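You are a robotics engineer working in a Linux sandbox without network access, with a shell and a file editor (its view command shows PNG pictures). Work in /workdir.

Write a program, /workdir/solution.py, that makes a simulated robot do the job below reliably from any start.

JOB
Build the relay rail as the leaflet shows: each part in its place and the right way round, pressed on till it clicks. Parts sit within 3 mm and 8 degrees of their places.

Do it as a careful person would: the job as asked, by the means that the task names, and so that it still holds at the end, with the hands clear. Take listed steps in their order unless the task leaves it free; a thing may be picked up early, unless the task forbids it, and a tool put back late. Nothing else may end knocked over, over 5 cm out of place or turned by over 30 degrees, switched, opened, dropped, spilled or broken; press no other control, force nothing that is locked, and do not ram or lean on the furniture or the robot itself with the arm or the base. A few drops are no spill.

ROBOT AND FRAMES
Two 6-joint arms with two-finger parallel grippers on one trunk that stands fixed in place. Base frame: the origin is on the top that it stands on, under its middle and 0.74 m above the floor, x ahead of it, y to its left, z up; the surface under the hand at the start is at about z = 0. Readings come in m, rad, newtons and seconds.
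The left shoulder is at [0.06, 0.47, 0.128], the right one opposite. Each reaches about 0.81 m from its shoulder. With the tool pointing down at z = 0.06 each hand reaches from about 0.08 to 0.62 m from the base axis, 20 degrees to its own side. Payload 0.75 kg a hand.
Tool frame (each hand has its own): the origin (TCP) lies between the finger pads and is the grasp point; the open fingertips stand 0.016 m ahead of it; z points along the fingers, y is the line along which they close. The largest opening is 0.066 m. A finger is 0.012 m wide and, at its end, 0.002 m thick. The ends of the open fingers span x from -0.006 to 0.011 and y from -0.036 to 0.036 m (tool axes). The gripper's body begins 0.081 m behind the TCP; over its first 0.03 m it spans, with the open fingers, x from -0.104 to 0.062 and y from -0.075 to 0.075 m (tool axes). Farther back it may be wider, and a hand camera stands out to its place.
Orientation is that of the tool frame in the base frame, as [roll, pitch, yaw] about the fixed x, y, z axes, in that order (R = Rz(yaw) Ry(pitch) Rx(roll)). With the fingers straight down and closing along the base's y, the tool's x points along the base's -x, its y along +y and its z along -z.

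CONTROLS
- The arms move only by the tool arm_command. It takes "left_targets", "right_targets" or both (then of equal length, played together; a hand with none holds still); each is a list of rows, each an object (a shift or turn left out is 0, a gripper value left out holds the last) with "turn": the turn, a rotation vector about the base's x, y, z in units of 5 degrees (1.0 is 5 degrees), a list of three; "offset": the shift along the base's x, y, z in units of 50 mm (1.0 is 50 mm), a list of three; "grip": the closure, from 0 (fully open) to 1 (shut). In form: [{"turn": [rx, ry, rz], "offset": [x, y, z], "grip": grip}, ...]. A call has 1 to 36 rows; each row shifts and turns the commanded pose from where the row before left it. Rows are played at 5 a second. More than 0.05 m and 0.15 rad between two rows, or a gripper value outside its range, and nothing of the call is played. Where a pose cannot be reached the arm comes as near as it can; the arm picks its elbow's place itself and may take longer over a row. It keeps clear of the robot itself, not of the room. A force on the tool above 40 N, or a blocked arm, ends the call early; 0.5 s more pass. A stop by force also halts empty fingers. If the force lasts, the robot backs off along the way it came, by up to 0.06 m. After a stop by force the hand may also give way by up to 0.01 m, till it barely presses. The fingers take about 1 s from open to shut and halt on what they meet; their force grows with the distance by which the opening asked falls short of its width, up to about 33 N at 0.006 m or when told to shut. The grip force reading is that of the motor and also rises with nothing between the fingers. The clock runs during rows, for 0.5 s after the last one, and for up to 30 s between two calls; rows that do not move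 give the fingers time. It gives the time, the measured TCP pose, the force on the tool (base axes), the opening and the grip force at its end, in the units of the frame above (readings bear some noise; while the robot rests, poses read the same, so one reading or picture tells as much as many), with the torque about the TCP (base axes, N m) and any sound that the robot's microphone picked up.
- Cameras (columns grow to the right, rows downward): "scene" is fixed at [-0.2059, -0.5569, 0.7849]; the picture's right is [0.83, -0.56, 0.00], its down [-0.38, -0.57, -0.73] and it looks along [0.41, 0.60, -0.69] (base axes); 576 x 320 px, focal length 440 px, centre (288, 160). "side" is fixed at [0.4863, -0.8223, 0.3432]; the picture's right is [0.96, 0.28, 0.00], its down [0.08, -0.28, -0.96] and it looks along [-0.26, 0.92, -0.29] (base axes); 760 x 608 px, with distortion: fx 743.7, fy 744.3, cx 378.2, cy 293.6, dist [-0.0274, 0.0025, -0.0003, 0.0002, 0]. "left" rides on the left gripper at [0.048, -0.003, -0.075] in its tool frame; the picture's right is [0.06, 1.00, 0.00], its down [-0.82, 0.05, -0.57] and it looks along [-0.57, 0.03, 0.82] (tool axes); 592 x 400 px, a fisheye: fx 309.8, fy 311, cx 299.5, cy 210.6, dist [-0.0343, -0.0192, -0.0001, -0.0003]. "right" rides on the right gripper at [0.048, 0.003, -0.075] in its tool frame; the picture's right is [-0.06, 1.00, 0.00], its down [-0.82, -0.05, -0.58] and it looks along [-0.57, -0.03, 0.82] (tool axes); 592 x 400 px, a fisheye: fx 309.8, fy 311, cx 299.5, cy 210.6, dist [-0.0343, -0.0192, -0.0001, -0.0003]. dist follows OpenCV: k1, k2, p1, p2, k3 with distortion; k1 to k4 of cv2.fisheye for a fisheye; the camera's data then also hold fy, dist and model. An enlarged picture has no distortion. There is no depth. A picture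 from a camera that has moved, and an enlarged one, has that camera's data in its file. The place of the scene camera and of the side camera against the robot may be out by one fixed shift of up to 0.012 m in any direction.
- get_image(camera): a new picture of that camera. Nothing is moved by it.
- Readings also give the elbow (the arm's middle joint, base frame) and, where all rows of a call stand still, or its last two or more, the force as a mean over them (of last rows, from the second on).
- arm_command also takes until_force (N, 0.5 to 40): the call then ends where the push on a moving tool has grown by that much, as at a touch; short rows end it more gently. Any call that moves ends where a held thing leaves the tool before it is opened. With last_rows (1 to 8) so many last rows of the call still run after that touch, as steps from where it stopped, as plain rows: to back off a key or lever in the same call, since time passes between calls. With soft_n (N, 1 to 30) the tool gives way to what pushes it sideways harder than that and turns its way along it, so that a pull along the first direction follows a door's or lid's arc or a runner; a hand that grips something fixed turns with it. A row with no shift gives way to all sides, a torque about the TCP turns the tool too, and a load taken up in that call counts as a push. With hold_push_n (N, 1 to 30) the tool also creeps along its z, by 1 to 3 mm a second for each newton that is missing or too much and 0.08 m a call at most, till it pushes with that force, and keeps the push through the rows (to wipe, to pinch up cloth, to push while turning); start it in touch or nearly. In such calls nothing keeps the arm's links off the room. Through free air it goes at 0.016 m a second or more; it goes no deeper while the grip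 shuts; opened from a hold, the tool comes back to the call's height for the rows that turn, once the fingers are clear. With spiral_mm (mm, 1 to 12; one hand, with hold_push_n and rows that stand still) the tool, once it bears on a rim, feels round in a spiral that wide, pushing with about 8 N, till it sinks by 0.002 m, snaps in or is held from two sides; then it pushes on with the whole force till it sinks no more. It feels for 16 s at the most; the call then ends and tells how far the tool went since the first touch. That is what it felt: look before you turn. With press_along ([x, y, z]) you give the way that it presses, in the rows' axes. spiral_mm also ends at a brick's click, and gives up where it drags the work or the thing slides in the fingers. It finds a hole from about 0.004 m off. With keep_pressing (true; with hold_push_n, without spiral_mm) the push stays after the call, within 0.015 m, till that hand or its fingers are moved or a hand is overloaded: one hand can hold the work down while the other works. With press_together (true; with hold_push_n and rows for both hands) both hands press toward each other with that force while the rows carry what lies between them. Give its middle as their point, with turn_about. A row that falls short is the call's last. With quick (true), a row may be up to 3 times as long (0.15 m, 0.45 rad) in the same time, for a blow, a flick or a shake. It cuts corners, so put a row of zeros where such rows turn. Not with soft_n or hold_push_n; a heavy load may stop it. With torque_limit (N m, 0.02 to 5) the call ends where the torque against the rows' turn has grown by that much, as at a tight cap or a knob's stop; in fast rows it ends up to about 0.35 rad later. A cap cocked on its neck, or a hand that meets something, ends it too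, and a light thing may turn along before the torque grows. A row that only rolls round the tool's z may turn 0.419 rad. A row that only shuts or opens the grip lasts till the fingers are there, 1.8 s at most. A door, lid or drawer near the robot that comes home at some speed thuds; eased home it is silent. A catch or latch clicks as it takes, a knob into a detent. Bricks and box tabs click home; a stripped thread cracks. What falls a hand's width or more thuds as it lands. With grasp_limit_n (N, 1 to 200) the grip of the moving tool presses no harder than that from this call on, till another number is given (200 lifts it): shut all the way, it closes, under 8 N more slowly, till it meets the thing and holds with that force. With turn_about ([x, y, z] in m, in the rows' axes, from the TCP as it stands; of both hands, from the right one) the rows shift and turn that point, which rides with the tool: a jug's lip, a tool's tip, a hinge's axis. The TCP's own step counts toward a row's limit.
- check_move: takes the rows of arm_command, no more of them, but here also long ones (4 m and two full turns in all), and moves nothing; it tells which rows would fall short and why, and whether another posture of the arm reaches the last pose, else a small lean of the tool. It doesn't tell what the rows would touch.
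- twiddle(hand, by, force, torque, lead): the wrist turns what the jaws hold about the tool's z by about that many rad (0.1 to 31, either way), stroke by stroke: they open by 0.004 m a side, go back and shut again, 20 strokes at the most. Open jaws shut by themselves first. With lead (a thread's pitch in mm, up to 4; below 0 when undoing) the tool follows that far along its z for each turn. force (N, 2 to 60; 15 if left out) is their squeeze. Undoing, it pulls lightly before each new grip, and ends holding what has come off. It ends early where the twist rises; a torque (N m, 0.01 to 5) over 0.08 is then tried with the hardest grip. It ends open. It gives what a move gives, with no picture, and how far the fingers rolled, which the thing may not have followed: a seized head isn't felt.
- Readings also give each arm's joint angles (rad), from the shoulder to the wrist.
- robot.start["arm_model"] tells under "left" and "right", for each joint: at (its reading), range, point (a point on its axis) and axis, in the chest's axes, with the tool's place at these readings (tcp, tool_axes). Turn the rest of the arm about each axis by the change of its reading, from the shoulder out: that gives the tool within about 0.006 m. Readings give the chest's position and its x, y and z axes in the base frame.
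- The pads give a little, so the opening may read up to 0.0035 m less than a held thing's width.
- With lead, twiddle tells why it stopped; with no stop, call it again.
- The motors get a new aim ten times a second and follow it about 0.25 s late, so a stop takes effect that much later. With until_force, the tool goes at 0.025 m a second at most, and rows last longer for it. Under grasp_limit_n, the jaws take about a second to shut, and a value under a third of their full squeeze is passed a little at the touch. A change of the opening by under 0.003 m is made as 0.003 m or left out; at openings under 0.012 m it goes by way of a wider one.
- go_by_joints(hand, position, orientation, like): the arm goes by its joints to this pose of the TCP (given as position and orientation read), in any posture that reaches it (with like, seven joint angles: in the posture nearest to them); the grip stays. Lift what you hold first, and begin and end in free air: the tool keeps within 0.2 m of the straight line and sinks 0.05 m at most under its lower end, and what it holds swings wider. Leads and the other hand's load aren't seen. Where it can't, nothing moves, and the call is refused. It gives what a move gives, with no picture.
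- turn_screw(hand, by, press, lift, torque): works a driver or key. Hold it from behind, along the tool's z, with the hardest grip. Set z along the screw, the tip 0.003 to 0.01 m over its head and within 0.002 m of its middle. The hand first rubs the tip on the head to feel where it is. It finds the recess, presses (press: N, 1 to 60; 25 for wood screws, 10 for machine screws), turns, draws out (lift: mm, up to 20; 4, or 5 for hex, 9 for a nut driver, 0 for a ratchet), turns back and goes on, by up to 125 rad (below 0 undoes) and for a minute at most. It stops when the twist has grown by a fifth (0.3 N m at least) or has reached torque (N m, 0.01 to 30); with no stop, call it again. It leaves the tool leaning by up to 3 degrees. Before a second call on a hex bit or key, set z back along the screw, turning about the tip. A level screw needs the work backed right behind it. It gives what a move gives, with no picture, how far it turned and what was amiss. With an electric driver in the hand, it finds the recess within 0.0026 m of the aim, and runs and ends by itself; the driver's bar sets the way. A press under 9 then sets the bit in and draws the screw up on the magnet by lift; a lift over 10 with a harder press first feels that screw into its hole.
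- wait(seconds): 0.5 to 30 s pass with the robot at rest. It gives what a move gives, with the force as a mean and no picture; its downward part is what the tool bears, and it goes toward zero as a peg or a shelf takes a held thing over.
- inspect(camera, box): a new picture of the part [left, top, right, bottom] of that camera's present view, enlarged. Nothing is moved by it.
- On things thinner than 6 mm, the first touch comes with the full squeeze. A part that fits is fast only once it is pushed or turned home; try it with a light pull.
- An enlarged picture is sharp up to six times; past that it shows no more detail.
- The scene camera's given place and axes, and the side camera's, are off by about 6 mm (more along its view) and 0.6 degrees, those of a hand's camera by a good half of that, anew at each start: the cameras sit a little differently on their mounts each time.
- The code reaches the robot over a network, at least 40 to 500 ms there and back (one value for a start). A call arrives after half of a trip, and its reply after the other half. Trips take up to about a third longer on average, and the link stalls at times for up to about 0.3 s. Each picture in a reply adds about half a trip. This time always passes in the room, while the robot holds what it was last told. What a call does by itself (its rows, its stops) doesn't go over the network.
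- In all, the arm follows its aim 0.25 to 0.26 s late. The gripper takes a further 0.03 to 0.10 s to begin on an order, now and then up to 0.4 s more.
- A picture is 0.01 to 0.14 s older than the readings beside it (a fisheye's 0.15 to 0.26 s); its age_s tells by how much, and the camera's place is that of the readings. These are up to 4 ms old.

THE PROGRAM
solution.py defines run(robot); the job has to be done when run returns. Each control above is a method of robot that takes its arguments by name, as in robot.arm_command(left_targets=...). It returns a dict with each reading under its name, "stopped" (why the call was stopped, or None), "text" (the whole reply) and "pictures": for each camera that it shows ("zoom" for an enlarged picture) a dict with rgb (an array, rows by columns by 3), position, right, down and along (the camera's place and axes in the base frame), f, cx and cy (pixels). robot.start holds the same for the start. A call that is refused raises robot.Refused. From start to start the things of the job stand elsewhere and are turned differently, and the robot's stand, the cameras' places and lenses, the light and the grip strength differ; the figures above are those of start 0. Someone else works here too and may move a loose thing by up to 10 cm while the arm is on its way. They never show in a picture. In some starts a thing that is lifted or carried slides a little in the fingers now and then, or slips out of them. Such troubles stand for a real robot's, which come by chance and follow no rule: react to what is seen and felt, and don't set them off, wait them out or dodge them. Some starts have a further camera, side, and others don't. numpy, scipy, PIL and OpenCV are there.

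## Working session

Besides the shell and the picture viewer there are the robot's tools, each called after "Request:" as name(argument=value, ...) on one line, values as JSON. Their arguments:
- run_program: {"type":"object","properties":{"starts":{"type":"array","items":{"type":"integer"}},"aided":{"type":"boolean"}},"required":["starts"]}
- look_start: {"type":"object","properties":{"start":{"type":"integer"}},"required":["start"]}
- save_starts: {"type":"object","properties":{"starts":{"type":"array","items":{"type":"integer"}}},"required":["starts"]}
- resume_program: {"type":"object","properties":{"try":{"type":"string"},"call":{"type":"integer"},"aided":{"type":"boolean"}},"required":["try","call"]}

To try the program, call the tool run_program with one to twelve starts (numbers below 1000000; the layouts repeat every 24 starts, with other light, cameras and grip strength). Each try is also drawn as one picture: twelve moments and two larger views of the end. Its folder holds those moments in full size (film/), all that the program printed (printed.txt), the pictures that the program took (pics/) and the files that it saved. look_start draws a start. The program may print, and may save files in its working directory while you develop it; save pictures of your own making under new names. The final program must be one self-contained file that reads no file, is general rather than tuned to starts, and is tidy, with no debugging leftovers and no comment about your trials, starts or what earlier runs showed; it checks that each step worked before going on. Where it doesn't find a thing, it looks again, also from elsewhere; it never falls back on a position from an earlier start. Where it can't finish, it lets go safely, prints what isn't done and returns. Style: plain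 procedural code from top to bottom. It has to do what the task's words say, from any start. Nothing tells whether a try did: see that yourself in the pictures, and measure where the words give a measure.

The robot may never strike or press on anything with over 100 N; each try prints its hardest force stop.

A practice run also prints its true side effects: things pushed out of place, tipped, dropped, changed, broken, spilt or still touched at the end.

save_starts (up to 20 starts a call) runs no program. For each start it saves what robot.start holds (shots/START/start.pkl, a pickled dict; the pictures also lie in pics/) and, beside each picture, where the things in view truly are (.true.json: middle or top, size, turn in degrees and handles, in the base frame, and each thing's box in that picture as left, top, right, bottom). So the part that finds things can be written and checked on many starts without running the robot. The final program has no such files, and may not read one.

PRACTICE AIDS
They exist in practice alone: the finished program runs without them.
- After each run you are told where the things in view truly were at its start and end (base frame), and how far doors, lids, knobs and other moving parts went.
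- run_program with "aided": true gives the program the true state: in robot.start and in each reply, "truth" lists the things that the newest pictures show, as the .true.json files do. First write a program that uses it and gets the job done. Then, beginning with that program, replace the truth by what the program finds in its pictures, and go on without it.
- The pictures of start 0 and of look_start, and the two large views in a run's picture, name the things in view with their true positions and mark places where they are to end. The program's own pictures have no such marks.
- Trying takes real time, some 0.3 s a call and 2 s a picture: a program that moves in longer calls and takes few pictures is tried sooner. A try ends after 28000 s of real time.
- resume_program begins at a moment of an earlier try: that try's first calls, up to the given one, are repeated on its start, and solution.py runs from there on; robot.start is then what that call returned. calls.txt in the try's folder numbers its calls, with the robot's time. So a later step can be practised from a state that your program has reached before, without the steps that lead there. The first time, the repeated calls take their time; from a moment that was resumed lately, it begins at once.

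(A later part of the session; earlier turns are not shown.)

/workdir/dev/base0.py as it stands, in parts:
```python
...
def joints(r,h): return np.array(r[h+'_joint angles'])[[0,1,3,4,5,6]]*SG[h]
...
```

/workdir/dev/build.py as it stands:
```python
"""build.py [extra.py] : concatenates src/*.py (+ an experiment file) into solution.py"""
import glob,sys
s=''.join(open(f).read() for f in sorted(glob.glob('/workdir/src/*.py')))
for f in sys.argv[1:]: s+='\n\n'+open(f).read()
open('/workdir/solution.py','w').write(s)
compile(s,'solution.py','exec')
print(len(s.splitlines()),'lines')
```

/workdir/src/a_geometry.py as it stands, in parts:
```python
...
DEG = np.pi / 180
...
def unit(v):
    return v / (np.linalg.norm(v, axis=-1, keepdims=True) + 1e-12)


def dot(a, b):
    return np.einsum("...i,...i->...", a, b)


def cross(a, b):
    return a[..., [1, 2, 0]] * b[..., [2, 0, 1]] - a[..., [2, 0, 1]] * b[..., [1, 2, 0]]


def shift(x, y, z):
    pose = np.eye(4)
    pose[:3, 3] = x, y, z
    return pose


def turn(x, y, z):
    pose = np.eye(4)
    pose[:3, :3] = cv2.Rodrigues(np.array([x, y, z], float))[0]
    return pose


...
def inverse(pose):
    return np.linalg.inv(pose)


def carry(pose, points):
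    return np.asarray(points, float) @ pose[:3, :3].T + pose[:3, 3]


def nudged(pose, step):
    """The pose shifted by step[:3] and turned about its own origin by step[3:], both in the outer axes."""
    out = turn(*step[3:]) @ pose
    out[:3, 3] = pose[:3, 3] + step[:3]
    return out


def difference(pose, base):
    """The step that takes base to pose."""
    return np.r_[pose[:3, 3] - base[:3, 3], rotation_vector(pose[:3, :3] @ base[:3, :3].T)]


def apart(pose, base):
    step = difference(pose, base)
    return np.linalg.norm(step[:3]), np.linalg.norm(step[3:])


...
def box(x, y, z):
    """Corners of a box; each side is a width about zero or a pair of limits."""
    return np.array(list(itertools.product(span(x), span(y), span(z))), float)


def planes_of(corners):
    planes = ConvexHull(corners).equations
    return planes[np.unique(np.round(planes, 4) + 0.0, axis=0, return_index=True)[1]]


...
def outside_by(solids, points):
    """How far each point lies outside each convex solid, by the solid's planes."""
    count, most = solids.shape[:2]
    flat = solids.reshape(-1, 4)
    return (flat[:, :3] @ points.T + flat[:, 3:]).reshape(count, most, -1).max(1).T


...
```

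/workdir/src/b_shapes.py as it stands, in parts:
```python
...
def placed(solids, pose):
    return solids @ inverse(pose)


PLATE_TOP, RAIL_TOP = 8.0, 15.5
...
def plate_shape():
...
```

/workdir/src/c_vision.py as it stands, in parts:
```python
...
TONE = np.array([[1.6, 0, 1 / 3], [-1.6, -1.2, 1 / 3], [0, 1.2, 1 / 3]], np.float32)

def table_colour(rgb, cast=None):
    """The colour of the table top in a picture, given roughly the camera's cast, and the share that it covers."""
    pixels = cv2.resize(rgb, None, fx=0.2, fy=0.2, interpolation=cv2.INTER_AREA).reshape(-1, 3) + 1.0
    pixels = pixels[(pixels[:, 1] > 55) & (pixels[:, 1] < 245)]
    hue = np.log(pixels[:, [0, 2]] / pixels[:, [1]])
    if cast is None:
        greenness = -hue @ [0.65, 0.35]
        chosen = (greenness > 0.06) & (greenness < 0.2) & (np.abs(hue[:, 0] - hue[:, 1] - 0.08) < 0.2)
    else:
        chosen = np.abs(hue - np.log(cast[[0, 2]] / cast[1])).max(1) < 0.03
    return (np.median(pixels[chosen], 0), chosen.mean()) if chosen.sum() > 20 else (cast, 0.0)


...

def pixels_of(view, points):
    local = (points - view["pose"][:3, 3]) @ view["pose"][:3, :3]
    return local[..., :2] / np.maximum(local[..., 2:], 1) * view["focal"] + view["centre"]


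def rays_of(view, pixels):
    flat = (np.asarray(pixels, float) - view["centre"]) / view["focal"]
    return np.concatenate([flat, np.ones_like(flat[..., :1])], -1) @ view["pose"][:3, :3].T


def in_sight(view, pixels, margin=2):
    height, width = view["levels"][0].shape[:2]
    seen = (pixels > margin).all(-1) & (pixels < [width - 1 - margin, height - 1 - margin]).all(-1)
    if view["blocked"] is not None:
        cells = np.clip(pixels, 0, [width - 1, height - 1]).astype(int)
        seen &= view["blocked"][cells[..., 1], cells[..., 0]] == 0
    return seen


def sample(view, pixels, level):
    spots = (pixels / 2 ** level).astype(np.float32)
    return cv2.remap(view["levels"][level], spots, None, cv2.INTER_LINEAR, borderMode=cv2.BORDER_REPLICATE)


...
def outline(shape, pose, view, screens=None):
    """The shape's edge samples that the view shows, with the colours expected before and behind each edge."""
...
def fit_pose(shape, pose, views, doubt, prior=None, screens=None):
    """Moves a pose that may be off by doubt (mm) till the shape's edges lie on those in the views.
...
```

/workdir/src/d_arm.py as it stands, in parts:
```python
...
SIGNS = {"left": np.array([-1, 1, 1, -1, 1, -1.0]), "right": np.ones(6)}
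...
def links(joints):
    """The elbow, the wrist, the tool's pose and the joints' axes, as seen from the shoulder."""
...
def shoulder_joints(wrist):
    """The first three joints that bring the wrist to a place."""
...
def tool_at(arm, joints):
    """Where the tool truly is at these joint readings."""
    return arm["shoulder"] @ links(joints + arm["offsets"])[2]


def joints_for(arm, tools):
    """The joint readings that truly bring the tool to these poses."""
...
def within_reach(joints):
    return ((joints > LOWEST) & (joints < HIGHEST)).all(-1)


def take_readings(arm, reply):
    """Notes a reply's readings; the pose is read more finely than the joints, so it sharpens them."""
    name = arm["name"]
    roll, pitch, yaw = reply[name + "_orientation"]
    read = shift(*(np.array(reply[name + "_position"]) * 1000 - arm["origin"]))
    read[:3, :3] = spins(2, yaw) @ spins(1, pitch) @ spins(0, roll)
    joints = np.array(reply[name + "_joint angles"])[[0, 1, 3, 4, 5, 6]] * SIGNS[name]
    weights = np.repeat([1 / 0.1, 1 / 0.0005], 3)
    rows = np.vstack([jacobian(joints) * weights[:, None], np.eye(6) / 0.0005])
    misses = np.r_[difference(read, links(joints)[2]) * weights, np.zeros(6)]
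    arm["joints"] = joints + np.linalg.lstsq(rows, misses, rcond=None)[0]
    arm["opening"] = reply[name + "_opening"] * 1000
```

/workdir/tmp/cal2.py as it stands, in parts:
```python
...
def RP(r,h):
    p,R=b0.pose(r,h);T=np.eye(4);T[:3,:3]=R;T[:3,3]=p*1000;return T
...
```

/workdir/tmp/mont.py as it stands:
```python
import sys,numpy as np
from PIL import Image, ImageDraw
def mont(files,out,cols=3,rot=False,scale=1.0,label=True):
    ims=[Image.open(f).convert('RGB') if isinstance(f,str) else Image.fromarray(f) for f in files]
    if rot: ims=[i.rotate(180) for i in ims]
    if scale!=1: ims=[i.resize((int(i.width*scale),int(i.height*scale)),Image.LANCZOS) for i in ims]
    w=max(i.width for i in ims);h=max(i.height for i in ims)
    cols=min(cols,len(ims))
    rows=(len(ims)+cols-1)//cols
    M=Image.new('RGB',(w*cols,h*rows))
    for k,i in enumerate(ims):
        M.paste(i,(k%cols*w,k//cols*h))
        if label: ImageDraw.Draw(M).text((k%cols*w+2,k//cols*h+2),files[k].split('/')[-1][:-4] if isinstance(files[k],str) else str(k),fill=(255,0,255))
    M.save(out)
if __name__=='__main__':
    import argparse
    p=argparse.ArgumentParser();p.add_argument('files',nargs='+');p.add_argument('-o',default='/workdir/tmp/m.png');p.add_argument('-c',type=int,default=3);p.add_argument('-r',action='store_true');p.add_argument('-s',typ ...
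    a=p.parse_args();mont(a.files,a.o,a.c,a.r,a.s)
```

```bash
cd /workdir && python - <<'E'
import sys;sys.path.insert(0,"/workdir/tmp")
from cal2 import *
for h in ('left','right'):
    a={'name':h,'origin':np.array([60,470 if h=='left' else -470,128.]),'offsets':np.zeros(6)};a['shoulder']=shift(*a['origin'])
    D=[];J=[]
    for st in range(24):
        s=pickle.load(open(f'shots/{st}/start.pkl','rb'));q=np.array(s['arm_model'][h]['at'])[[0,1,3,4,5,6]]*SIGNS[h]
        J.append(b0.joints(s,h)-q);D.append(difference(RP(s,h),tool_at(a,q)))
    print(np.std(J,0)*1e3,np.mean(D,0)*[1,1,1,1e3,1e3,1e3],np.std(D,0)*[1,1,1,1e3,1e3,1e3])
p,t,log,sh=pickle.load(open('runs/008_start7/cal.pkl','rb'))
D=[difference(RP(r,h),tool_at(a,b0.joints(r,h))) for hh,r,_,z in sh if hh==h];print(np.mean(D,0)*[1,1,1,1e3,1e3,1e3],np.std(D,0)*[1,1,1,1e3,1e3,1e3])
E
```

```text
[0.53 0.59 0.65 0.61 0.52 0.58] [ 0.04  0.05  0.06 -0.07 -0.82  1.23] [0.11 0.15 0.09 0.67 0.6  0.7 ]
[0.56 0.53 0.56 0.63 0.63 0.45] [ 0.11  0.09  0.04  0.12 -0.8  -0.26] [0.1  0.09 0.11 0.67 0.61 0.57]
[-0.11 -0.    0.12  0.08 -0.02 -0.65] [0.31 0.19 0.32 1.13 1.45 0.92]
```

```bash
cd /workdir && python - <<'E'
import re
s=open('src/d_arm.py').read()
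s=s.replace("weights = np.repeat([1 / 0.1, 1 / 0.0005], 3)","weights = np.repeat([1 / 0.11, 1 / 0.0007], 3)").replace("np.eye(6) / 0.0005","np.eye(6) / 0.0007")
open('src/d_arm.py','w').write(s)
E
cat > src/e_room.py <<'E'


# ---------------------------------------------------------------- the room and the hand in it

FINGER = np.array([[16, -1.7, 8.7, 0.2, 2], [11, -5.5, 10.5, 0.6, 4], [0, -8.5, 12.5, 1.5, 7.5], [-37, -22, 20.5, 4.4, 24],
                   [-51, -27.5, 29, 5.5, 26.5]])
HOUSINGS = [box(56, 150, (-105, -75)), box((-40, 20), 44, (-140, -105)), box((-118, -60), 44, (-143, -97)),
            box((35, 62), 40, (-92, -66))]


def finger_ring(z):
    """Points round a finger's section; a row of FINGER is z, the limits in x, and the inner and outer face."""
    back, front, inner, outer = (np.interp(-z, -FINGER[:, 0], FINGER[:, k]) for k in range(1, 5))
    return [(x, y, z) for x in np.linspace(back, front, 3 if z > 3 else 4) for y in (inner, outer)]


def hand_balls():
    """The fingers and the rest of the hand as balls: centre, radius, and the way in which opening moves them."""
    balls = []
    for z, side in itertools.product((16, 12, 8, 4, 0, -5, -11, -18, -26, -35, -44, -51), (-1, 1)):
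        balls += [(x, side * y, z, max(0, 4 - z) * 0.06, side) for x, y, z in finger_ring(z)]
    balls += [(x, side * 14, -63, 15, side) for x in (-10, 10) for side in (-1, 1)]
    for corners in HOUSINGS:
        ranges = [np.linspace(low + 11, high - 11, 2 + int(high - low - 23) // 20) for low, high in corners[[0, -1]].T]
        balls += [(*centre, 19, 0) for centre in itertools.product(*ranges)]
    return np.array(balls + [(0, 0, z, 48, 0) for z in (-150, -175, -200)], float)


HAND_BALLS = hand_balls()


def finger_hulls(opening):
    finger = np.array([point for z in FINGER[:, 0] for point in finger_ring(z)]) + [0, opening / 2, 0]
    pieces = [finger[finger[:, 2] >= -37], finger[finger[:, 2] <= -37], box(40, (opening / 2 + 3, opening / 2 + 26), (-79, -51))]
    return [piece * [1, side, 1] for piece in pieces for side in (-1, 1)]


def obstacle(solids, corners):
    return {"solids": solids, "low": corners.min(0), "high": corners.max(0)}


def block(corners):
    return obstacle(planes_of(corners)[None], corners)


def body(shape, pose):
    return obstacle(placed(shape["solids"], pose), carry(pose, shape["corners"]))


def room_for(cell, arm):
    """What stands round the work: walls, the leaflet, the trunk, the plate, the holder and the other arm."""
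    other = next(item for item in cell["arms"] if item is not arm)
    feet = [item["shoulder"][:3, 3] * [1, 1, 0] for item in cell["arms"]]
    elbow, wrist = (carry(other["shoulder"], point) for point in links(other["joints"] + other["offsets"])[:2])
    hand = np.vstack(HOUSINGS + finger_hulls(66) + [box(80, 80, (-240, -150))]) * [1.1, 1.1, 1]
    cube = box(100, 100, 100)
    shapes = [box(100, 100, (0, 900)) + (feet[0] + feet[1]) / 2, carry(tool_at(other, other["joints"]), hand),
              np.vstack([cube + other["shoulder"][:3, 3], cube + elbow]), np.vstack([cube + elbow, cube + wrist])]
    shapes += [box(110, 110, (0, 150)) + foot for foot in feet]
    return [block(corners) for corners in shapes] + cell["fixtures"]


def gaps(obstacles, points, radii=0.0, enough=12.0):
    """The least gap between each set of balls and the obstacles or the table, up to what is enough."""
    radii = np.broadcast_to(radii, points.shape[:-1]).ravel()
    flat = points.reshape(-1, 3)
    least = np.minimum(flat[:, 2] - radii, enough)
    x, y, z = np.ascontiguousarray(flat.T)
    reach = radii + enough
    low, high = flat.min(0) - reach.max(), flat.max(0) + reach.max()
    for item in obstacles:
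        if (item["low"] < high).all() and (item["high"] > low).all():
            near = np.flatnonzero((z - reach < item["high"][2]) & (x + reach > item["low"][0]) & (x - reach < item["high"][0]))
            near = near[(y[near] + reach[near] > item["low"][1]) & (y[near] - reach[near] < item["high"][1])]
            if len(near):
                least[near] = np.minimum(least[near], outside_by(item["solids"], flat[near]).min(1) - radii[near])
    return least.reshape(points.shape[:-1]).min(-1)


def spread(poses, points):
    """The points carried by each of many poses."""
    return points @ np.swapaxes(poses[..., :3, :3], -1, -2) + poses[..., None, :3, 3]


def hand_gaps(obstacles, tools, opening, enough=12.0):
    balls = HAND_BALLS[:, :3] + np.asarray(opening)[..., None, None] / 2 * HAND_BALLS[:, 4:] * [0, 1, 0]
    return gaps(obstacles, spread(tools, balls), HAND_BALLS[:, 3], enough)


def arm_gaps(obstacles, arm, joints):
    elbow, wrist = links(joints + arm["offsets"])[:2]
    points = np.stack([elbow * 0.75] + [elbow + (wrist - elbow) * share for share in (0, 0.2, 0.4, 0.6, 0.8)], -2)
    return gaps(obstacles, carry(arm["shoulder"], points), np.array([75, 75, 50, 45, 45, 45]))
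E
cat > src/f_motion.py <<'E'


# ---------------------------------------------------------------- moving

PLAY = np.array([3.0, 10.4, 7.4, 2.6, 3.4, 2.8]) / 1000
DROOP = np.array([0, 22.8, 18.8, 83, 29, 0]) / 1e6


def sag(joints):
    """How far the joints give under the arm's own weight."""
    elbow, wrist, tool, axes = links(joints)
    tip = tool[..., :3, 3]
    levers = [tip, wrist + (elbow + tip) / 2, wrist + tip / 2 - 1.5 * elbow] + [(tip - wrist) / 2] * 3
    return -cross(axes, np.stack(levers, -2))[..., 2] * DROOP


def send(cell, arm, aims, opening=None, **options):
    """Commands these joint aims as rows. Returns whether they were all played."""
    for first in range(0, len(aims), 36):
        rows = []
        for pose in links(aims[first:first + 36])[2]:
            step = difference(pose, arm["aim"])
            step = np.round(step / max(1, np.linalg.norm(step[:3]) / 49.5, np.linalg.norm(step[3:]) / 0.148), 6)
            rows.append({"offset": (step[:3] / 50).tolist(), "turn": (step[3:] / (5 * DEG)).tolist()})
            arm["aim"] = nudged(arm["aim"], step)
        if opening is not None:
            rows[0]["grip"] = float(np.clip(1 - opening / 66, 0, 1))
        reply = cell["robot"].arm_command(**{arm["name"] + "_targets": rows}, **options)
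        take_readings(arm, reply)
        cell["reply"] = reply
        if reply["stopped"] or any("out of reach" in key for key in reply):
            arm["aim"], arm["goal"] = links(arm["joints"])[2], arm["joints"]
            return False
    return True


def drive(cell, arm, path, opening=None, rest=1, **options):
    """Follows a joint path, aiming ahead of it by the joints' friction and above it by their sag."""
    path = np.vstack([arm["goal"], path])
    ways = np.clip(np.diff(path, axis=0) / 0.0004, -1, 1)
    aims = path + np.vstack([ways[:1], ways]) * PLAY - sag(path) + arm["trim"]
    arm["goal"] = path[-1]
    return send(cell, arm, np.vstack([aims] + [aims[-1:]] * rest), opening, **options)


def settle(cell, arm, tolerance):
    """Corrects the aim till the readings show the tool at its goal."""
    for gain in (0.9, 0.6, 0.4, 0.3, 0.3):
        distance, angle = apart(tool_at(arm, arm["joints"]), tool_at(arm, arm["goal"]))
        if distance + 25 * angle < tolerance:
            break
        goal, arm["goal"] = arm["goal"], arm["joints"]
        arm["trim"] = np.clip(arm["trim"] + gain * (goal - arm["joints"]), -0.04, 0.04)
        if not drive(cell, arm, [goal]):
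            return False
    return True


def paced(arm, path, pace):
    """Thins a dense joint path to rows of at most pace mm that ease in and out."""
    steps = np.diff(tool_at(arm, path), axis=0)
    efforts = [np.linalg.norm(steps[:, :3, 3], axis=1) / pace, np.linalg.norm(steps[:, :3, :3], axis=(1, 2)) / 0.175,
               np.abs(np.diff(path, axis=0)).max(1) / 0.2]
    effort = np.r_[0, np.cumsum(np.max(efforts, 0) + 1e-9)]
    order = np.arange(int(effort[-1] + 2.6))
    shares = np.minimum(1, 0.3 + 0.4 * np.minimum(order, order[::-1]))
    marks = np.cumsum(shares) / shares.sum() * effort[-1]
    return np.column_stack([np.interp(marks, effort, column) for column in path.T])


def straight(arm, start, end):
    """The joints along a straight move of the tool."""
    step = difference(end, start)
    return joints_for(arm, np.array([nudged(start, step * share) for share in np.linspace(0, 1, 9)]))


def glide(cell, arm, tool, pace=12, **options):
    return drive(cell, arm, paced(arm, straight(arm, tool_at(arm, arm["goal"]), tool), pace), **options)


def swing(arm, start, end, lift, bow):
    """A joint path on which the wrist goes straight, but for an arch upward and a bow to the side."""
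    shares = np.linspace(0, 1, 41)[:, None]
    progress = np.interp(shares, [0, 0.12, 0.88, 1], [0, 0.02, 0.98, 1]) if lift else shares
    path = start + (end - start) * progress + arm["offsets"]
    wrists = links(path[[0, -1]])[1]
    wrists = wrists[0] + (wrists[1] - wrists[0]) * progress + np.sin(np.pi * progress) * bow
    wrists[:, 2:] += lift * np.sin(np.pi / 2 * np.minimum(1, 5 * np.minimum(shares, 1 - shares)))
    path[:, :3] = shoulder_joints(wrists)
    return path - arm["offsets"]


def route(cell, arm, start, end):
    """The lowest free path between two postures, for the arm and what it holds."""
    obstacles = room_for(cell, arm) + [body(part["shape"], part["pose"]) for part in cell["parts"] if part is not arm["part"]]
    best, best_gap = None, -np.inf
    for bow, lift in itertools.product(([0, 0, 0], [90, 0, 0], [-70, 0, 0]), (0, 25, 55, 100)):
        path = swing(arm, start, end, lift, bow)
        tools = tool_at(arm, path)
        gap = np.minimum(hand_gaps(obstacles, tools, arm["opening"]), arm_gaps(obstacles, arm, path))
        if arm["part"]:
            gap = np.minimum(gap, gaps(obstacles, spread(tools @ arm["hold"], arm["part"]["shape"]["edge"][::5])))
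        wanted = np.minimum(12, np.minimum(gap[0] + np.arange(41), gap[-1] + np.arange(41)[::-1]))
        spare = (gap - wanted).min() - 100 * (path[:, 2].min() < min(0.42, start[2]) - 0.01 or path[:, 2].max() > 2.95)
        if spare > best_gap:
            best, best_gap = path, spare
        if spare > -2:
            break
    return best if best_gap > -10 else None


def travel(cell, arm, joints, **options):
    path = route(cell, arm, arm["goal"], joints)
    return path is not None and drive(cell, arm, paced(arm, path, 38), **options)
E
cat > src/g_look.py <<'E'


# ---------------------------------------------------------------- looking

SIGHT = unit(np.array([-0.26, 0, 1.0]))
PLATE = plate_shape()


def picture_pose(picture):
    left, _, right = np.linalg.svd(np.array([picture["right"], picture["down"], picture["along"]]).T)
    pose = shift(*(np.array(picture["position"]) * 1000))
    pose[:3, :3] = left @ right
    return pose


def snap(cell, arm, target, radius):
    """An enlarged picture from the arm's camera, of what lies within radius of the target."""
    tool = tool_at(arm, arm["joints"])
    pose, lens = tool @ arm["mount"], arm["lens"]
    local = carry(inverse(pose), target)
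    middle = unit(local[:2]) * np.arctan2(np.linalg.norm(local[:2]), local[2]) * lens["f"] + [lens["cx"], lens["cy"]]
    half = np.clip(np.arctan2(radius, np.linalg.norm(local)) * lens["f"], 50, 170)
    middle = np.clip(middle, half, np.array(lens["rgb"].shape[1::-1]) - half)
    frame = [int(value) for value in np.r_[middle - half, middle + half]]
    picture = cell["robot"].inspect(camera=arm["name"], box=frame)["pictures"]["zoom"]
    view = {"rgb": picture["rgb"], "pose": pose, "focal": picture["f"], "centre": np.array([picture["cx"], picture["cy"]]) - 0.5,
            "joints": arm["joints"], "arm": arm["name"], "opening": arm["opening"]}
    blocked = np.zeros(view["rgb"].shape[:2], np.uint8)
    for hull in finger_hulls(arm["opening"]):
        grown = (hull[:, None] + box(*[arm["blur"]] * 3)).reshape(-1, 3)
        corners = np.clip(pixels_of(view, carry(tool, grown)), -2e4, 2e4).astype(np.int32)
        cv2.fillConvexPoly(blocked, cv2.convexHull(corners), 1)
    view["blocked"] = blocked
    view["table"] = table_colour(arm, view)
    return view


def table_colour(arm, view):
    """The colour that the table top has in a picture, which takes out the camera's cast and exposure."""
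    height, width = view["blocked"].shape
    pixels = np.array(list(itertools.product(range(6, width, 14), range(6, height, 14))))
    rays, eye = rays_of(view, pixels), view["pose"][:3, 3]
    x, y, _ = (eye - rays * eye[2] / np.minimum(rays[:, 2:], -0.01)).T
    colours = view["rgb"][pixels[:, 1], pixels[:, 0]] + 1.0
    bare = (np.abs(x) < 550) & (np.abs(y) < 270) & ((np.abs(x) > 160) | (np.abs(y) > 70)) & ((np.abs(x) > 240) | (y < 100))
    bare &= view["blocked"][pixels[:, 1], pixels[:, 0]] == 0
    return np.median(colours[bare] if bare.sum() > 20 else colours, 0)


def viewpoints(cell, arm, target, distance, leans=(0, 0.3, 0.6)):
    """Free postures in which the arm's camera looks at the target, with the way that it looks in each."""
    leanings = [turn(lean * np.cos(way), lean * np.sin(way), 0) for lean in leans for way in np.arange(8 if lean else 1) * np.pi / 4]
    upright = turn(0, np.pi + np.arcsin(-SIGHT[0]), 0)
    tools = (np.array(leanings)[:, None] @ np.array([turn(0, 0, k * np.pi / 6) @ upright for k in range(12)])).reshape(-1, 4, 4)
    ways = tools[:, :3, :3] @ SIGHT
    tools[:, :3, 3] = target - distance * ways - tools[:, :3, :3] @ arm["mount"][:3, 3]
    joints = joints_for(arm, tools)
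    keep = np.flatnonzero(within_reach(joints))
    if len(keep):
        obstacles = room_for(cell, arm) + [body(part["shape"], part["pose"]) for part in cell["parts"] if part is not arm["part"]]
        free = hand_gaps(obstacles, tools[keep], 66, 14 + arm["blur"] * 4) > 13 + arm["blur"] * 4
        keep = keep[free & (arm_gaps(obstacles, arm, joints[keep]) > 8)]
    return joints[keep], ways[keep]


def park(cell, arm):
    side = np.sign(arm["origin"][1])
    joints = np.array([-0.15 * side, -0.35, 1.9, 0, 1.55, 0])
    return np.abs(arm["goal"] - joints).max() < 0.05 or travel(cell, arm, joints, rest=0)


def plate_template():
    """The plate from above as tones, 2 mm a pixel."""
    image = np.zeros((140, 320, 3), np.float32)
    image[10:130, 9:311], image[53:87, 21:299], image[11:18, 30:290] = (0.18, 0.05, 0.2), (0.2, 0, 0.35), (0.45, -1, 0.05)
    for x in range(35, 286, 25):
        image[68:73, x - 7:x + 8] = 0.15, 0, -0.6
    return cv2.GaussianBlur(cv2.resize(image, None, fx=0.5, fy=0.5, interpolation=cv2.INTER_AREA), (0, 0), 1.2)


def search_plate(view, turns):
    """Where the plate roughly is in a view whose own place is in doubt."""
    x, y = np.meshgrid(np.arange(-150, 150) * 2.0 + 1, np.arange(-105, 105) * 2.0 + 1)
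    grid, template, found = np.stack([x, y, x * 0 + PLATE_TOP], -1), plate_template(), []
    for angle in turns:
        pixels = pixels_of(view, carry(turn(0, 0, angle), grid))
        image = np.maximum(sample(view, pixels, 2) * in_sight(view, pixels)[..., None], [-9, -9, -0.5]).astype(np.float32)
        _, score, _, (column, row) = cv2.minMaxLoc(cv2.matchTemplate(image, template, cv2.TM_CCORR))
        found.append((score, turn(0, 0, angle) @ shift(2 * column - 140, 2 * row - 140, 0)))
    return max(found, key=lambda item: item[0])[1]


def sight_plate(view, doubt):
    """The plate's pose in a view, with its score and weight."""
    guess = search_plate(view, np.arange(-24, 25, 3) * DEG * min(1, doubt / 40)) if doubt > 8 else np.eye(4)
    best = fit_pose(PLATE, fit_pose(PLATE, guess, [view], min(doubt, 9))[0], [view], 3)
    for slip in (0, -25, 25, -12, 12, -50, 50) * 2:
        if best[1] < 0.64:
            again = fit_pose(PLATE, fit_pose(PLATE, best[0] @ shift(slip, 0, 0), [view], 9)[0], [view], 3)
            best = max(best, again, key=lambda item: item[1])
    return best


def set_errors(arm, errors):
    arm["shoulder"] = shift(*errors[:3]) @ arm["nominal"][0]
    arm["offsets"], arm["mount"] = errors[3:9], nudged(arm["nominal"][1], errors[9:])


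def solve_errors(arm):
    """Finds the shoulder's place, the joints' offsets and the camera's mount from the sightings of the plate."""
    spreads = np.r_[50, 50, 0.5, [0.06] * 6, [3] * 3, [0.005] * 3]

    def misses(scaled):
        set_errors(arm, scaled * spreads)
        cameras = tool_at(arm, np.array([item[0] for item in arm["sightings"]])) @ arm["mount"]
        each = np.array([weight @ difference(camera, seen) for camera, (_, seen, weight) in zip(cameras, arm["sightings"])])
        return np.r_[(each / (1 + dot(each, each)[:, None] / 30) ** 0.25).ravel(), scaled]

    result = least_squares(misses, arm["errors"], method="lm")
    arm["errors"] = result.x
    return np.linalg.norm(misses(result.x)[:-15].reshape(-1, 6), axis=1)


def add_sighting(arm, view, doubt):
    pose, score, certainty = sight_plate(toned(view), doubt)
    if score < 0.55:
        return False
    lever = np.eye(6)
    lever[:3, 3:] = np.cross(np.eye(3), view["pose"][:3, 3] - carry(pose, PLATE["middle"])).T
    lever = np.kron(np.eye(2), pose[:3, :3].T) @ lever
    spread_of = lever @ inverse(certainty) @ lever.T * 4 + np.diag([0.15 ** 2] * 3 + [0.0006 ** 2] * 3)
    arm["sightings"].append((view["joints"], inverse(pose) @ view["pose"], np.linalg.cholesky(inverse(spread_of)).T))
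    return True


def calibrate(cell, arm):
    """Looks at the plate from many sides, to learn where the hand truly is at given readings."""
    side = -np.sign(arm["origin"][1])
    looks = [(30, 0, 0, 0, 290), (60, 0, 0, 0.9, 260), (100, 0, 0.45, 1.9, 220), (20, 0.5, 0, 1.2, 260), (-60, 0.3, -0.5, 0.3, 220),
             (90, 0.55, 0, -0.4, 200), (110, 0, 0.55, -1.2, 220), (100, 0, -0.1, -2.6, 300), (0, -0.45, -0.1, -2.0, 200),
             (110, -0.5, 0, -0.7, 220), (110, 0, -0.25, 0, 180), (-50, 0, 0, 0, 170)]
    for x, pitch, roll, yaw, distance in looks:
        tool = turn(pitch, side * roll, 0) @ turn(0, 0, np.pi / 2 - side * yaw) @ turn(0, np.pi, 0)
        tool[:3, 3] = [side * x, 0, PLATE_TOP] - tool[:3, :3] @ (distance * SIGHT + arm["mount"][:3, 3])
        joints = joints_for(arm, tool)
        if within_reach(joints) and travel(cell, arm, joints, rest=2):
            view = snap(cell, arm, np.array([side * x, 0, PLATE_TOP]), distance * 0.55)
            if add_sighting(arm, view, [60, 25, 15, 10, 6][min(4, len(arm["sightings"]))]):
                solve_errors(arm)
    arm["blur"] = 2.0
    return len(arm["sightings"]) >= 6


def make_arm(robot, name):
    """An arm as its readings give it, in a frame where the plate is taken to lie squarely ahead of the robot."""
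    start = robot.start
    origin = (np.array(start["arm_model"][name]["point"][1]) + np.round(start["chest position"], 3)) * 1000
    arm = {"name": name, "origin": origin, "lens": start["pictures"][name], "errors": np.zeros(15), "sightings": [],
           "trim": np.zeros(6), "part": None, "hold": None, "blur": 7.0}
    take_readings(arm, start)
    mount = inverse(shift(*origin) @ links(arm["joints"])[2]) @ picture_pose(arm["lens"])
    arm["nominal"] = (turn(0, 0, np.pi / 2) @ shift(*(origin - [270, 0, 0])), mount)
    set_errors(arm, np.zeros(15))
    position, orientation = (np.array(start[name + key]).tolist() for key in ("_position", "_orientation"))
    arm["aim"] = shift(0, 0, 20) @ links(arm["joints"])[2]
    take_readings(arm, robot.go_by_joints(hand=name, position=position[:2] + [position[2] + 0.02], orientation=orientation))
    arm["goal"] = arm["joints"]
    return arm


def make_cell(robot):
    fixtures = [body(PLATE, np.eye(4))] + [block(corners) for corners in (
        box(440, (103, 153), (0, 15)), box(400, (200, 400), (0, 330)), box((-900, -580), 2000, (0, 900)))]
    return {"robot": robot, "arms": [make_arm(robot, name) for name in ("left", "right")], "parts": [], "fixtures": fixtures}
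E
python - <<'E'
s=open('/workdir/src/c_vision.py').read()
a=s.index('def table_colour');b=s.index('def pixels_of')
s=s[:a]+'''def toned(view, point=None, radius=None):
    """The view, or its part round a point, as two hues and a brightness that are zero on the table, at five scales."""
    rgb, blocked, corner = view["rgb"], view["blocked"], np.zeros(2, int)
    if point is not None:
        pixels = pixels_of(view, point + box(2, 2, 0) @ view["pose"][:3, :3].T * radius * 1.2)
        corner = np.clip(pixels.min(0), 0, np.array(blocked.shape[::-1]) - 32).astype(int)
        end = np.maximum(pixels.max(0), corner + 32).astype(int)
        rgb, blocked = (image[corner[1]:end[1], corner[0]:end[0]] for image in (rgb, blocked))
    curves = np.log((np.arange(256)[:, None, None] / view["table"] + 0.18) / 1.18).astype(np.float32)
    levels = [cv2.GaussianBlur(cv2.transform(cv2.LUT(rgb, curves), TONE.T), (0, 0), 0.7)]
    for _ in range(4):
        levels.append(cv2.pyrDown(levels[-1]))
    return dict(view, rgb=rgb, blocked=blocked, levels=levels, centre=view["centre"] - corner)


'''+s[b:]
s=s.replace('''    height, width = view["levels"][0].shape[:2]
    seen = (pixels > margin).all(-1) & (pixels < [width - 1 - margin, height - 1 - margin]).all(-1)
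    if view["blocked"] is not None:
        cells = np.clip(pixels, 0, [width - 1, height - 1]).astype(int)
        seen &= view["blocked"][cells[..., 1], cells[..., 0]] == 0
    return seen
''','''    height, width = view["blocked"].shape
    x, y = pixels[..., 0], pixels[..., 1]
    seen = (x > margin) & (y > margin) & (x < width - 1 - margin) & (y < height - 1 - margin)
    return seen & (view["blocked"][(y * seen).astype(int), (x * seen).astype(int)] == 0)
''')
open('/workdir/src/c_vision.py','w').write(s)
E
cat > dev/rec.py <<'E'
# dev wrapper: records every reply (rec.pkl, a stream of pickles) and logs to log.txt
import pickle as _pk, time as _tm, os as _os, traceback as _tb
np.set_printoptions(precision=2,suppress=True,linewidth=200)
_LOG=open('log.txt','w') if 'runs' in _os.getcwd() else None
_N=[0,0.0]
def log(*a):
    print('[%d %.0f]'%tuple(_N),*[round(float(x),2) if isinstance(x,(float,np.floating)) else x for x in a],file=_LOG,flush=True)
class Rec:
    def __init__(s,r):
        s.r=r;s.start=r.start;s.Refused=r.Refused;s.f=open('rec.pkl','wb');_pk.dump(r.start,s.f)
    def __getattr__(s,n):
        def call(**k):
            out=getattr(s.r,n)(**k);_N[0]+=1;_N[1]=out.get('time_s',_N[1])
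            keep=dict(out);keep['pictures']={c:dict(p,rgb=cv2.imencode('.png',p['rgb'],[cv2.IMWRITE_PNG_COMPRESSION,1])[1]) for c,p in out.get('pictures',{}).items()}
            _pk.dump((n,k,keep),s.f);s.f.flush()
            if n!='inspect' and n!='get_image':
                extra=[l for l in out['text'].split('\n') if not l.startswith(('left_','right_','time_s','chest','left joints allow','right joints allow'))]
                if extra or out['stopped']: log('REPLY',out['stopped'],extra)
            return out
        return call
_run=run
def run(robot):
    t=_tm.time();c=_tm.process_time()
    try: _run(Rec(robot))
    except Exception: log(_tb.format_exc());print(_tb.format_exc()[-900:])
    print('real %.0f cpu %.0f'%(_tm.time()-t,_tm.process_time()-c))
E
cat > tmp/x_cal.py <<'E'
def run(robot):
    cell=make_cell(robot);views=[];wide=[]
    for arm in cell['arms']: park(cell,arm)
    for arm in cell['arms']:
        ok=calibrate(cell,arm)
        print(ok,solve_errors(arm).round(1));print(arm['shoulder'][:3,3],arm['offsets']/DEG,arm['errors'][9:])
        side=-np.sign(arm['origin'][1])
        for x,y in ((80,-160),(80,0),(80,150),(250,190),(250,0),(250,-160),(420,-110),(420,40),(420,190),(540,150),(540,-20)):
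            if side>0 and x>500: continue
            t=np.array([side*x,y,10.]);J,W=viewpoints(cell,arm,t,290)
            if not len(J): log('no view',t);continue
            j=J[(np.abs(J-arm['goal']).max(1)*.3+np.hypot(W[:,0],W[:,1])).argmin()]
            if not travel(cell,arm,j,rest=2): log('no route',t);continue
            log('err',(arm['joints']-j)*1e3)
            v=snap(cell,arm,t,140);views.append(v);wide.append((v['pose'],robot.get_image(camera=arm['name'])['pictures'][arm['name']]))
        park(cell,arm)
    _pk.dump((cell['arms'],views,wide),open('survey.pkl','wb'))
E
python dev/build.py tmp/x_cal.py dev/rec.py; df -h /workdir | tail -1; du -sh runs
```

```text
898 lines
/dev/vda        252G  2.3G   79G   3% /
787M	runs
```

Request:
run_program(starts=[4,7], aided=true)

```text
start 4: the program ran to its end; ended at 158 s after 106 calls; force stops 0; side effects: none; picture: runs/012_start4/film.png
truly, at the start (base frame, m): end stop middle [0.308, 0.234, 0.021], turned -79.0 degrees; earth terminal middle [0.146, 0.004, 0.008], turned -93.0 degrees; neutral terminal middle [0.076, 0.209, 0.008], turned -35.0 degrees; line terminal middle [0.445, 0.263, 0.008], turned 77.0 degrees; line terminal middle [0.433, 0.352, 0.008], turned 109.0 degrees; fuse terminal middle [0.12, 0.327, 0.009], turned -82.0 degrees; rail power supply middle [0.075, -0.196, 0.018], turned 163.0 degrees; rail socket middle [0.458, -0.353, 0.016], turned -125.0 degrees; rail socket middle [0.271, -0.348, 0.016], turned 127.0 degrees; rail socket middle [0.186, -0.259, 0.01], turned -66.0 degrees; end stop middle [0.292, 0.333, 0.021], turned -106.0 degrees; terminal bridge middle [0.216, 0.295, 0.005], turned -55.0 degrees; fuse carrier middle [0.36,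 0.134, 0.008], turned 178.0 degrees; lamp module middle [0.371, 0.232, 0.005], turned 11.0 degrees; lamp module middle [0.345, -0.213, 0.005], turned 30.0 degrees; lamp module middle [0.095, -0.056, 0.005], turned 93.0 degrees
truly, at the end (base frame, m): end stop middle [0.308, 0.234, 0.021], turned -79.0 degrees; earth terminal middle [0.146, 0.004, 0.008], turned -93.0 degrees; neutral terminal middle [0.076, 0.209, 0.008], turned -35.0 degrees; line terminal middle [0.445, 0.263, 0.008], turned 77.0 degrees; line terminal middle [0.433, 0.352, 0.008], turned 109.0 degrees; fuse terminal middle [0.12, 0.327, 0.009], turned -82.0 degrees; rail power supply middle [0.075, -0.196, 0.018], turned 163.0 degrees; rail socket middle [0.458, -0.353, 0.016], turned -125.0 degrees; rail socket middle [0.271, -0.348, 0.016], turned 127.0 degrees; rail socket middle [0.186, -0.259, 0.01], turned -66.0 degrees; end stop middle [0.292, 0.333, 0.021], turned -106.0 degrees; terminal bridge middle [0.216, 0.295, 0.005], turned -55.0 degrees; fuse carrier middle [0.36, 0.134, 0.008], turned 178.0 degrees; lamp module middle [0.371, 0.232, 0.005], turned 11.0 degrees; lamp module middle [0.345, -0.213, 0.005], turned 30.0 degrees; lamp module middle [0.095, -0.056, 0.005], turned 93.0 degrees
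True [ 1.6  2.   1.5 15.1  2.2  2.8  2.2  0.8  1.4  1.6]
[-468.07 -221.93  128.47] [-0.25  0.15  0.06  1.31 -2.1  -1.55] [-0.14 -0.15  0.46 -0.16  0.46 -0.02]
True [ 2.   1.9  1.6 19.9  7.5  2.2  2.1  2.5  1.7]
[ 469.47 -213.73  127.84] [-0.08  0.27 -0.1  -0.1   0.66 -2.65] [ 1.02 -1.05  0.04 -0.19 -0.28  0.03]
real 107 cpu 5

start 7: the program ran to its end; ended at 165 s after 106 calls; force stops 0; side effects: none; picture: runs/012_start7/film.png
truly, at the start (base frame, m): end stop middle [0.192, 0.344, 0.021], turned -59.0 degrees; earth terminal middle [0.102, -0.017, 0.008], turned -173.0 degrees; neutral terminal middle [0.296, 0.24, 0.008], turned 130.0 degrees; line terminal middle [0.21, 0.251, 0.008], turned -108.0 degrees; line terminal middle [0.052, 0.108, 0.008], turned -23.0 degrees; fuse terminal middle [0.396, 0.275, 0.009], turned 72.0 degrees; rail power supply middle [0.254, -0.237, 0.018], turned -82.0 degrees; rail socket middle [0.217, -0.352, 0.016], turned 21.0 degrees; rail socket middle [0.415, -0.332, 0.016], turned -37.0 degrees; rail socket middle [0.078, -0.123, 0.01], turned 78.0 degrees; end stop middle [0.364, 0.356, 0.021], turned -90.0 degrees; terminal bridge middle [0.126, 0.103, 0.005], turned 69.0 degrees; fuse carrier middle [0.31, -0.001, 0.008], turned -85.0 degrees; lamp module middle [0.316, -0.322, 0.005], turned 61.0 degrees; lamp module middle [0.277, 0.349, 0.005], turned 69.0 degrees; lamp module middle [0.121, 0.163, 0.005], turned 42.0 degrees
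truly, at the end (base frame, m): end stop middle [0.192, 0.344, 0.021], turned -59.0 degrees; earth terminal middle [0.102, -0.017, 0.008], turned -173.0 degrees; neutral terminal middle [0.296, 0.24, 0.008], turned 130.0 degrees; line terminal middle [0.21, 0.251, 0.008], turned -108.0 degrees; line terminal middle [0.052, 0.108, 0.008], turned -23.0 degrees; fuse terminal middle [0.396, 0.275, 0.009], turned 72.0 degrees; rail power supply middle [0.254, -0.237, 0.018], turned -82.0 degrees; rail socket middle [0.217, -0.352, 0.016], turned 21.0 degrees; rail socket middle [0.415, -0.332, 0.016], turned -37.0 degrees; rail socket middle [0.078, -0.123, 0.01], turned 78.0 degrees; end stop middle [0.364, 0.356, 0.021], turned -90.0 degrees; terminal bridge middle [0.126, 0.103, 0.005], turned 69.0 degrees; fuse carrier middle [0.31, -0.001, 0.008], turned -85.0 degrees; lamp module middle [0.316, -0.322, 0.005], turned 61.0 degrees; lamp module middle [0.277, 0.349, 0.005], turned 69.0 degrees; lamp module middle [0.121, 0.163, 0.005], turned 42.0 degrees
True [1.1 1.5 1.6 1.8 1.1 0.9 2.3 1.4 1.7 1.1]
[-473.74 -164.82  128.24] [ 1.88 -0.31 -0.12 -5.71  0.3  -1.97] [-1.39  0.55  1.01  0.32  0.11 -0.09]
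True [1.4 1.4 1.5 2.  1.3 2.  2.5 1.4 1.4 2.2]
[ 473.14 -168.37  128.69] [-1.1  -0.16  0.09  3.7  -1.27 -2.58] [ 1.54  0.07 -0.18  1.04  0.51 -0.06]
real 113 cpu 5
```

```bash
cd /workdir
grep -v err runs/012_start*/log.txt | cut -c1-200; grep err runs/012_start4/log.txt | head -8; cat > dev/lib.py <<'E'
import glob,sys,pickle,time,os,json
sys.path.insert(0,'/workdir/tmp')
os.environ.setdefault('OPENBLAS_NUM_THREADS','1')
for _f in sorted(glob.glob('/workdir/src/*.py')): exec(compile(open(_f).read(),_f,'exec'))
from mont import mont
from scipy.spatial.transform import Rotation as Rot
np.set_printoptions(precision=2,suppress=True,linewidth=170)
def draw(view,items,s=1,screens=None,gamma=.7,r=20):
    im=(255*(view['rgb']/255)**gamma).astype(np.uint8)
    im=cv2.resize(im,None,fx=s,fy=s,interpolation=cv2.INTER_CUBIC)
    for k,it in enumerate(items):
        col=it[2] if len(it)>2 else (255,0,255)
        for p in outline(it[0],it[1],view,screens)['pixels']:
            cv2.circle(im,tuple(np.round(((p+.5)*s-.5)*16).astype(int).tolist()),r,col,-1,cv2.LINE_AA,4)
    return im
def records(path):
    f=open(path+'/rec.pkl','rb');yield pickle.load(f)
    while True:
        try: n,k,r=pickle.load(f)
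        except Exception: return
        for p in r['pictures'].values(): p['rgb']=cv2.imdecode(p['rgb'],1)
        yield n,k,r
def fish(pose,pic,P):
    L=carry(inverse(pose),P);r=np.hypot(L[...,0],L[...,1])+1e-9;th=np.arctan2(r,L[...,2]);k=pic['dist'];td=np.where(th<1.4,th*(1+k[0]*th**2+k[1]*th**4+k[2]*th**6+k[3]*th**8),9)
    return np.stack([L[...,0]/r*td*pic['f']+pic['cx']-.5,L[...,1]/r*td*pic['fy']+pic['cy']-.5],-1).astype(np.float32)
E
cat > tmp/room2.py <<'E'
import sys;sys.path.insert(0,"/workdir/dev")
from lib import *
ims=[]
for d in sys.argv[1:]:
    arms,views,wide=pickle.load(open(d+'/survey.pkl','rb'))
    X,Y=np.meshgrid(np.arange(-800,700.),np.arange(400,-350.,-1));P=np.stack([X,Y,X*0],-1)
    out=np.zeros(X.shape+(3,),np.uint8);best=np.full(X.shape,1e9)
    for pose,pic in wide:
        uv=fish(pose,pic,P);c=np.linalg.norm(P-pose[:3,3],axis=-1)+1000+1e9*((uv[...,0]<0)|(uv[...,0]>590)|(uv[...,1]<0)|(uv[...,1]>398)|((uv[...,1]>150)&(abs(uv[...,0]-300)>80)))
        m=c<best;best[m]=c[m];out[m]=cv2.remap(pic['rgb'],uv,None,1)[m]
    for v in views:
        uv=pixels_of(v,P);c=np.linalg.norm(P-v['pose'][:3,3],axis=-1)+1e9*~in_sight(v,uv)
        m=c<best;best[m]=c[m];out[m]=np.clip(cv2.remap(v['rgb'],uv.astype(np.float32),None,1)[m]/v['table']*[130,145,125],0,255)
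    for x in range(-800,700,100):
        for y in range(-300,400,100): cv2.circle(out,(x+800,400-y),2,(255,0,255),-1)
    ims.append(out)
mont(ims,'tmp/m.png',1)
E
python tmp/room2.py runs/012_start4 runs/012_start7
```

```text
[25 50] err [ 1.52  7.51 -3.74 -2.82 -0.28 -1.72]
[28 54] err [  2.67  -7.71  21.48   1.22 -14.27   2.93]
[31 57] err [-2.23 -1.67  7.87  2.73 -4.76 -6.27]
[34 61] err [10.18  0.32 -0.72 -2.54 -0.72  5.92]
[37 64] err [-1.71  4.25 -7.51 -1.64  2.33 -2.43]
[40 68] err [ 1.73 -0.64  1.84 -2.98 -1.79  1.2 ]
[43 72] err [ -3.97 -15.01   5.46  -2.6    1.97  -3.16]
[46 75] err [ 8.02  4.35 -3.73 -1.84  3.97 10.97]
```

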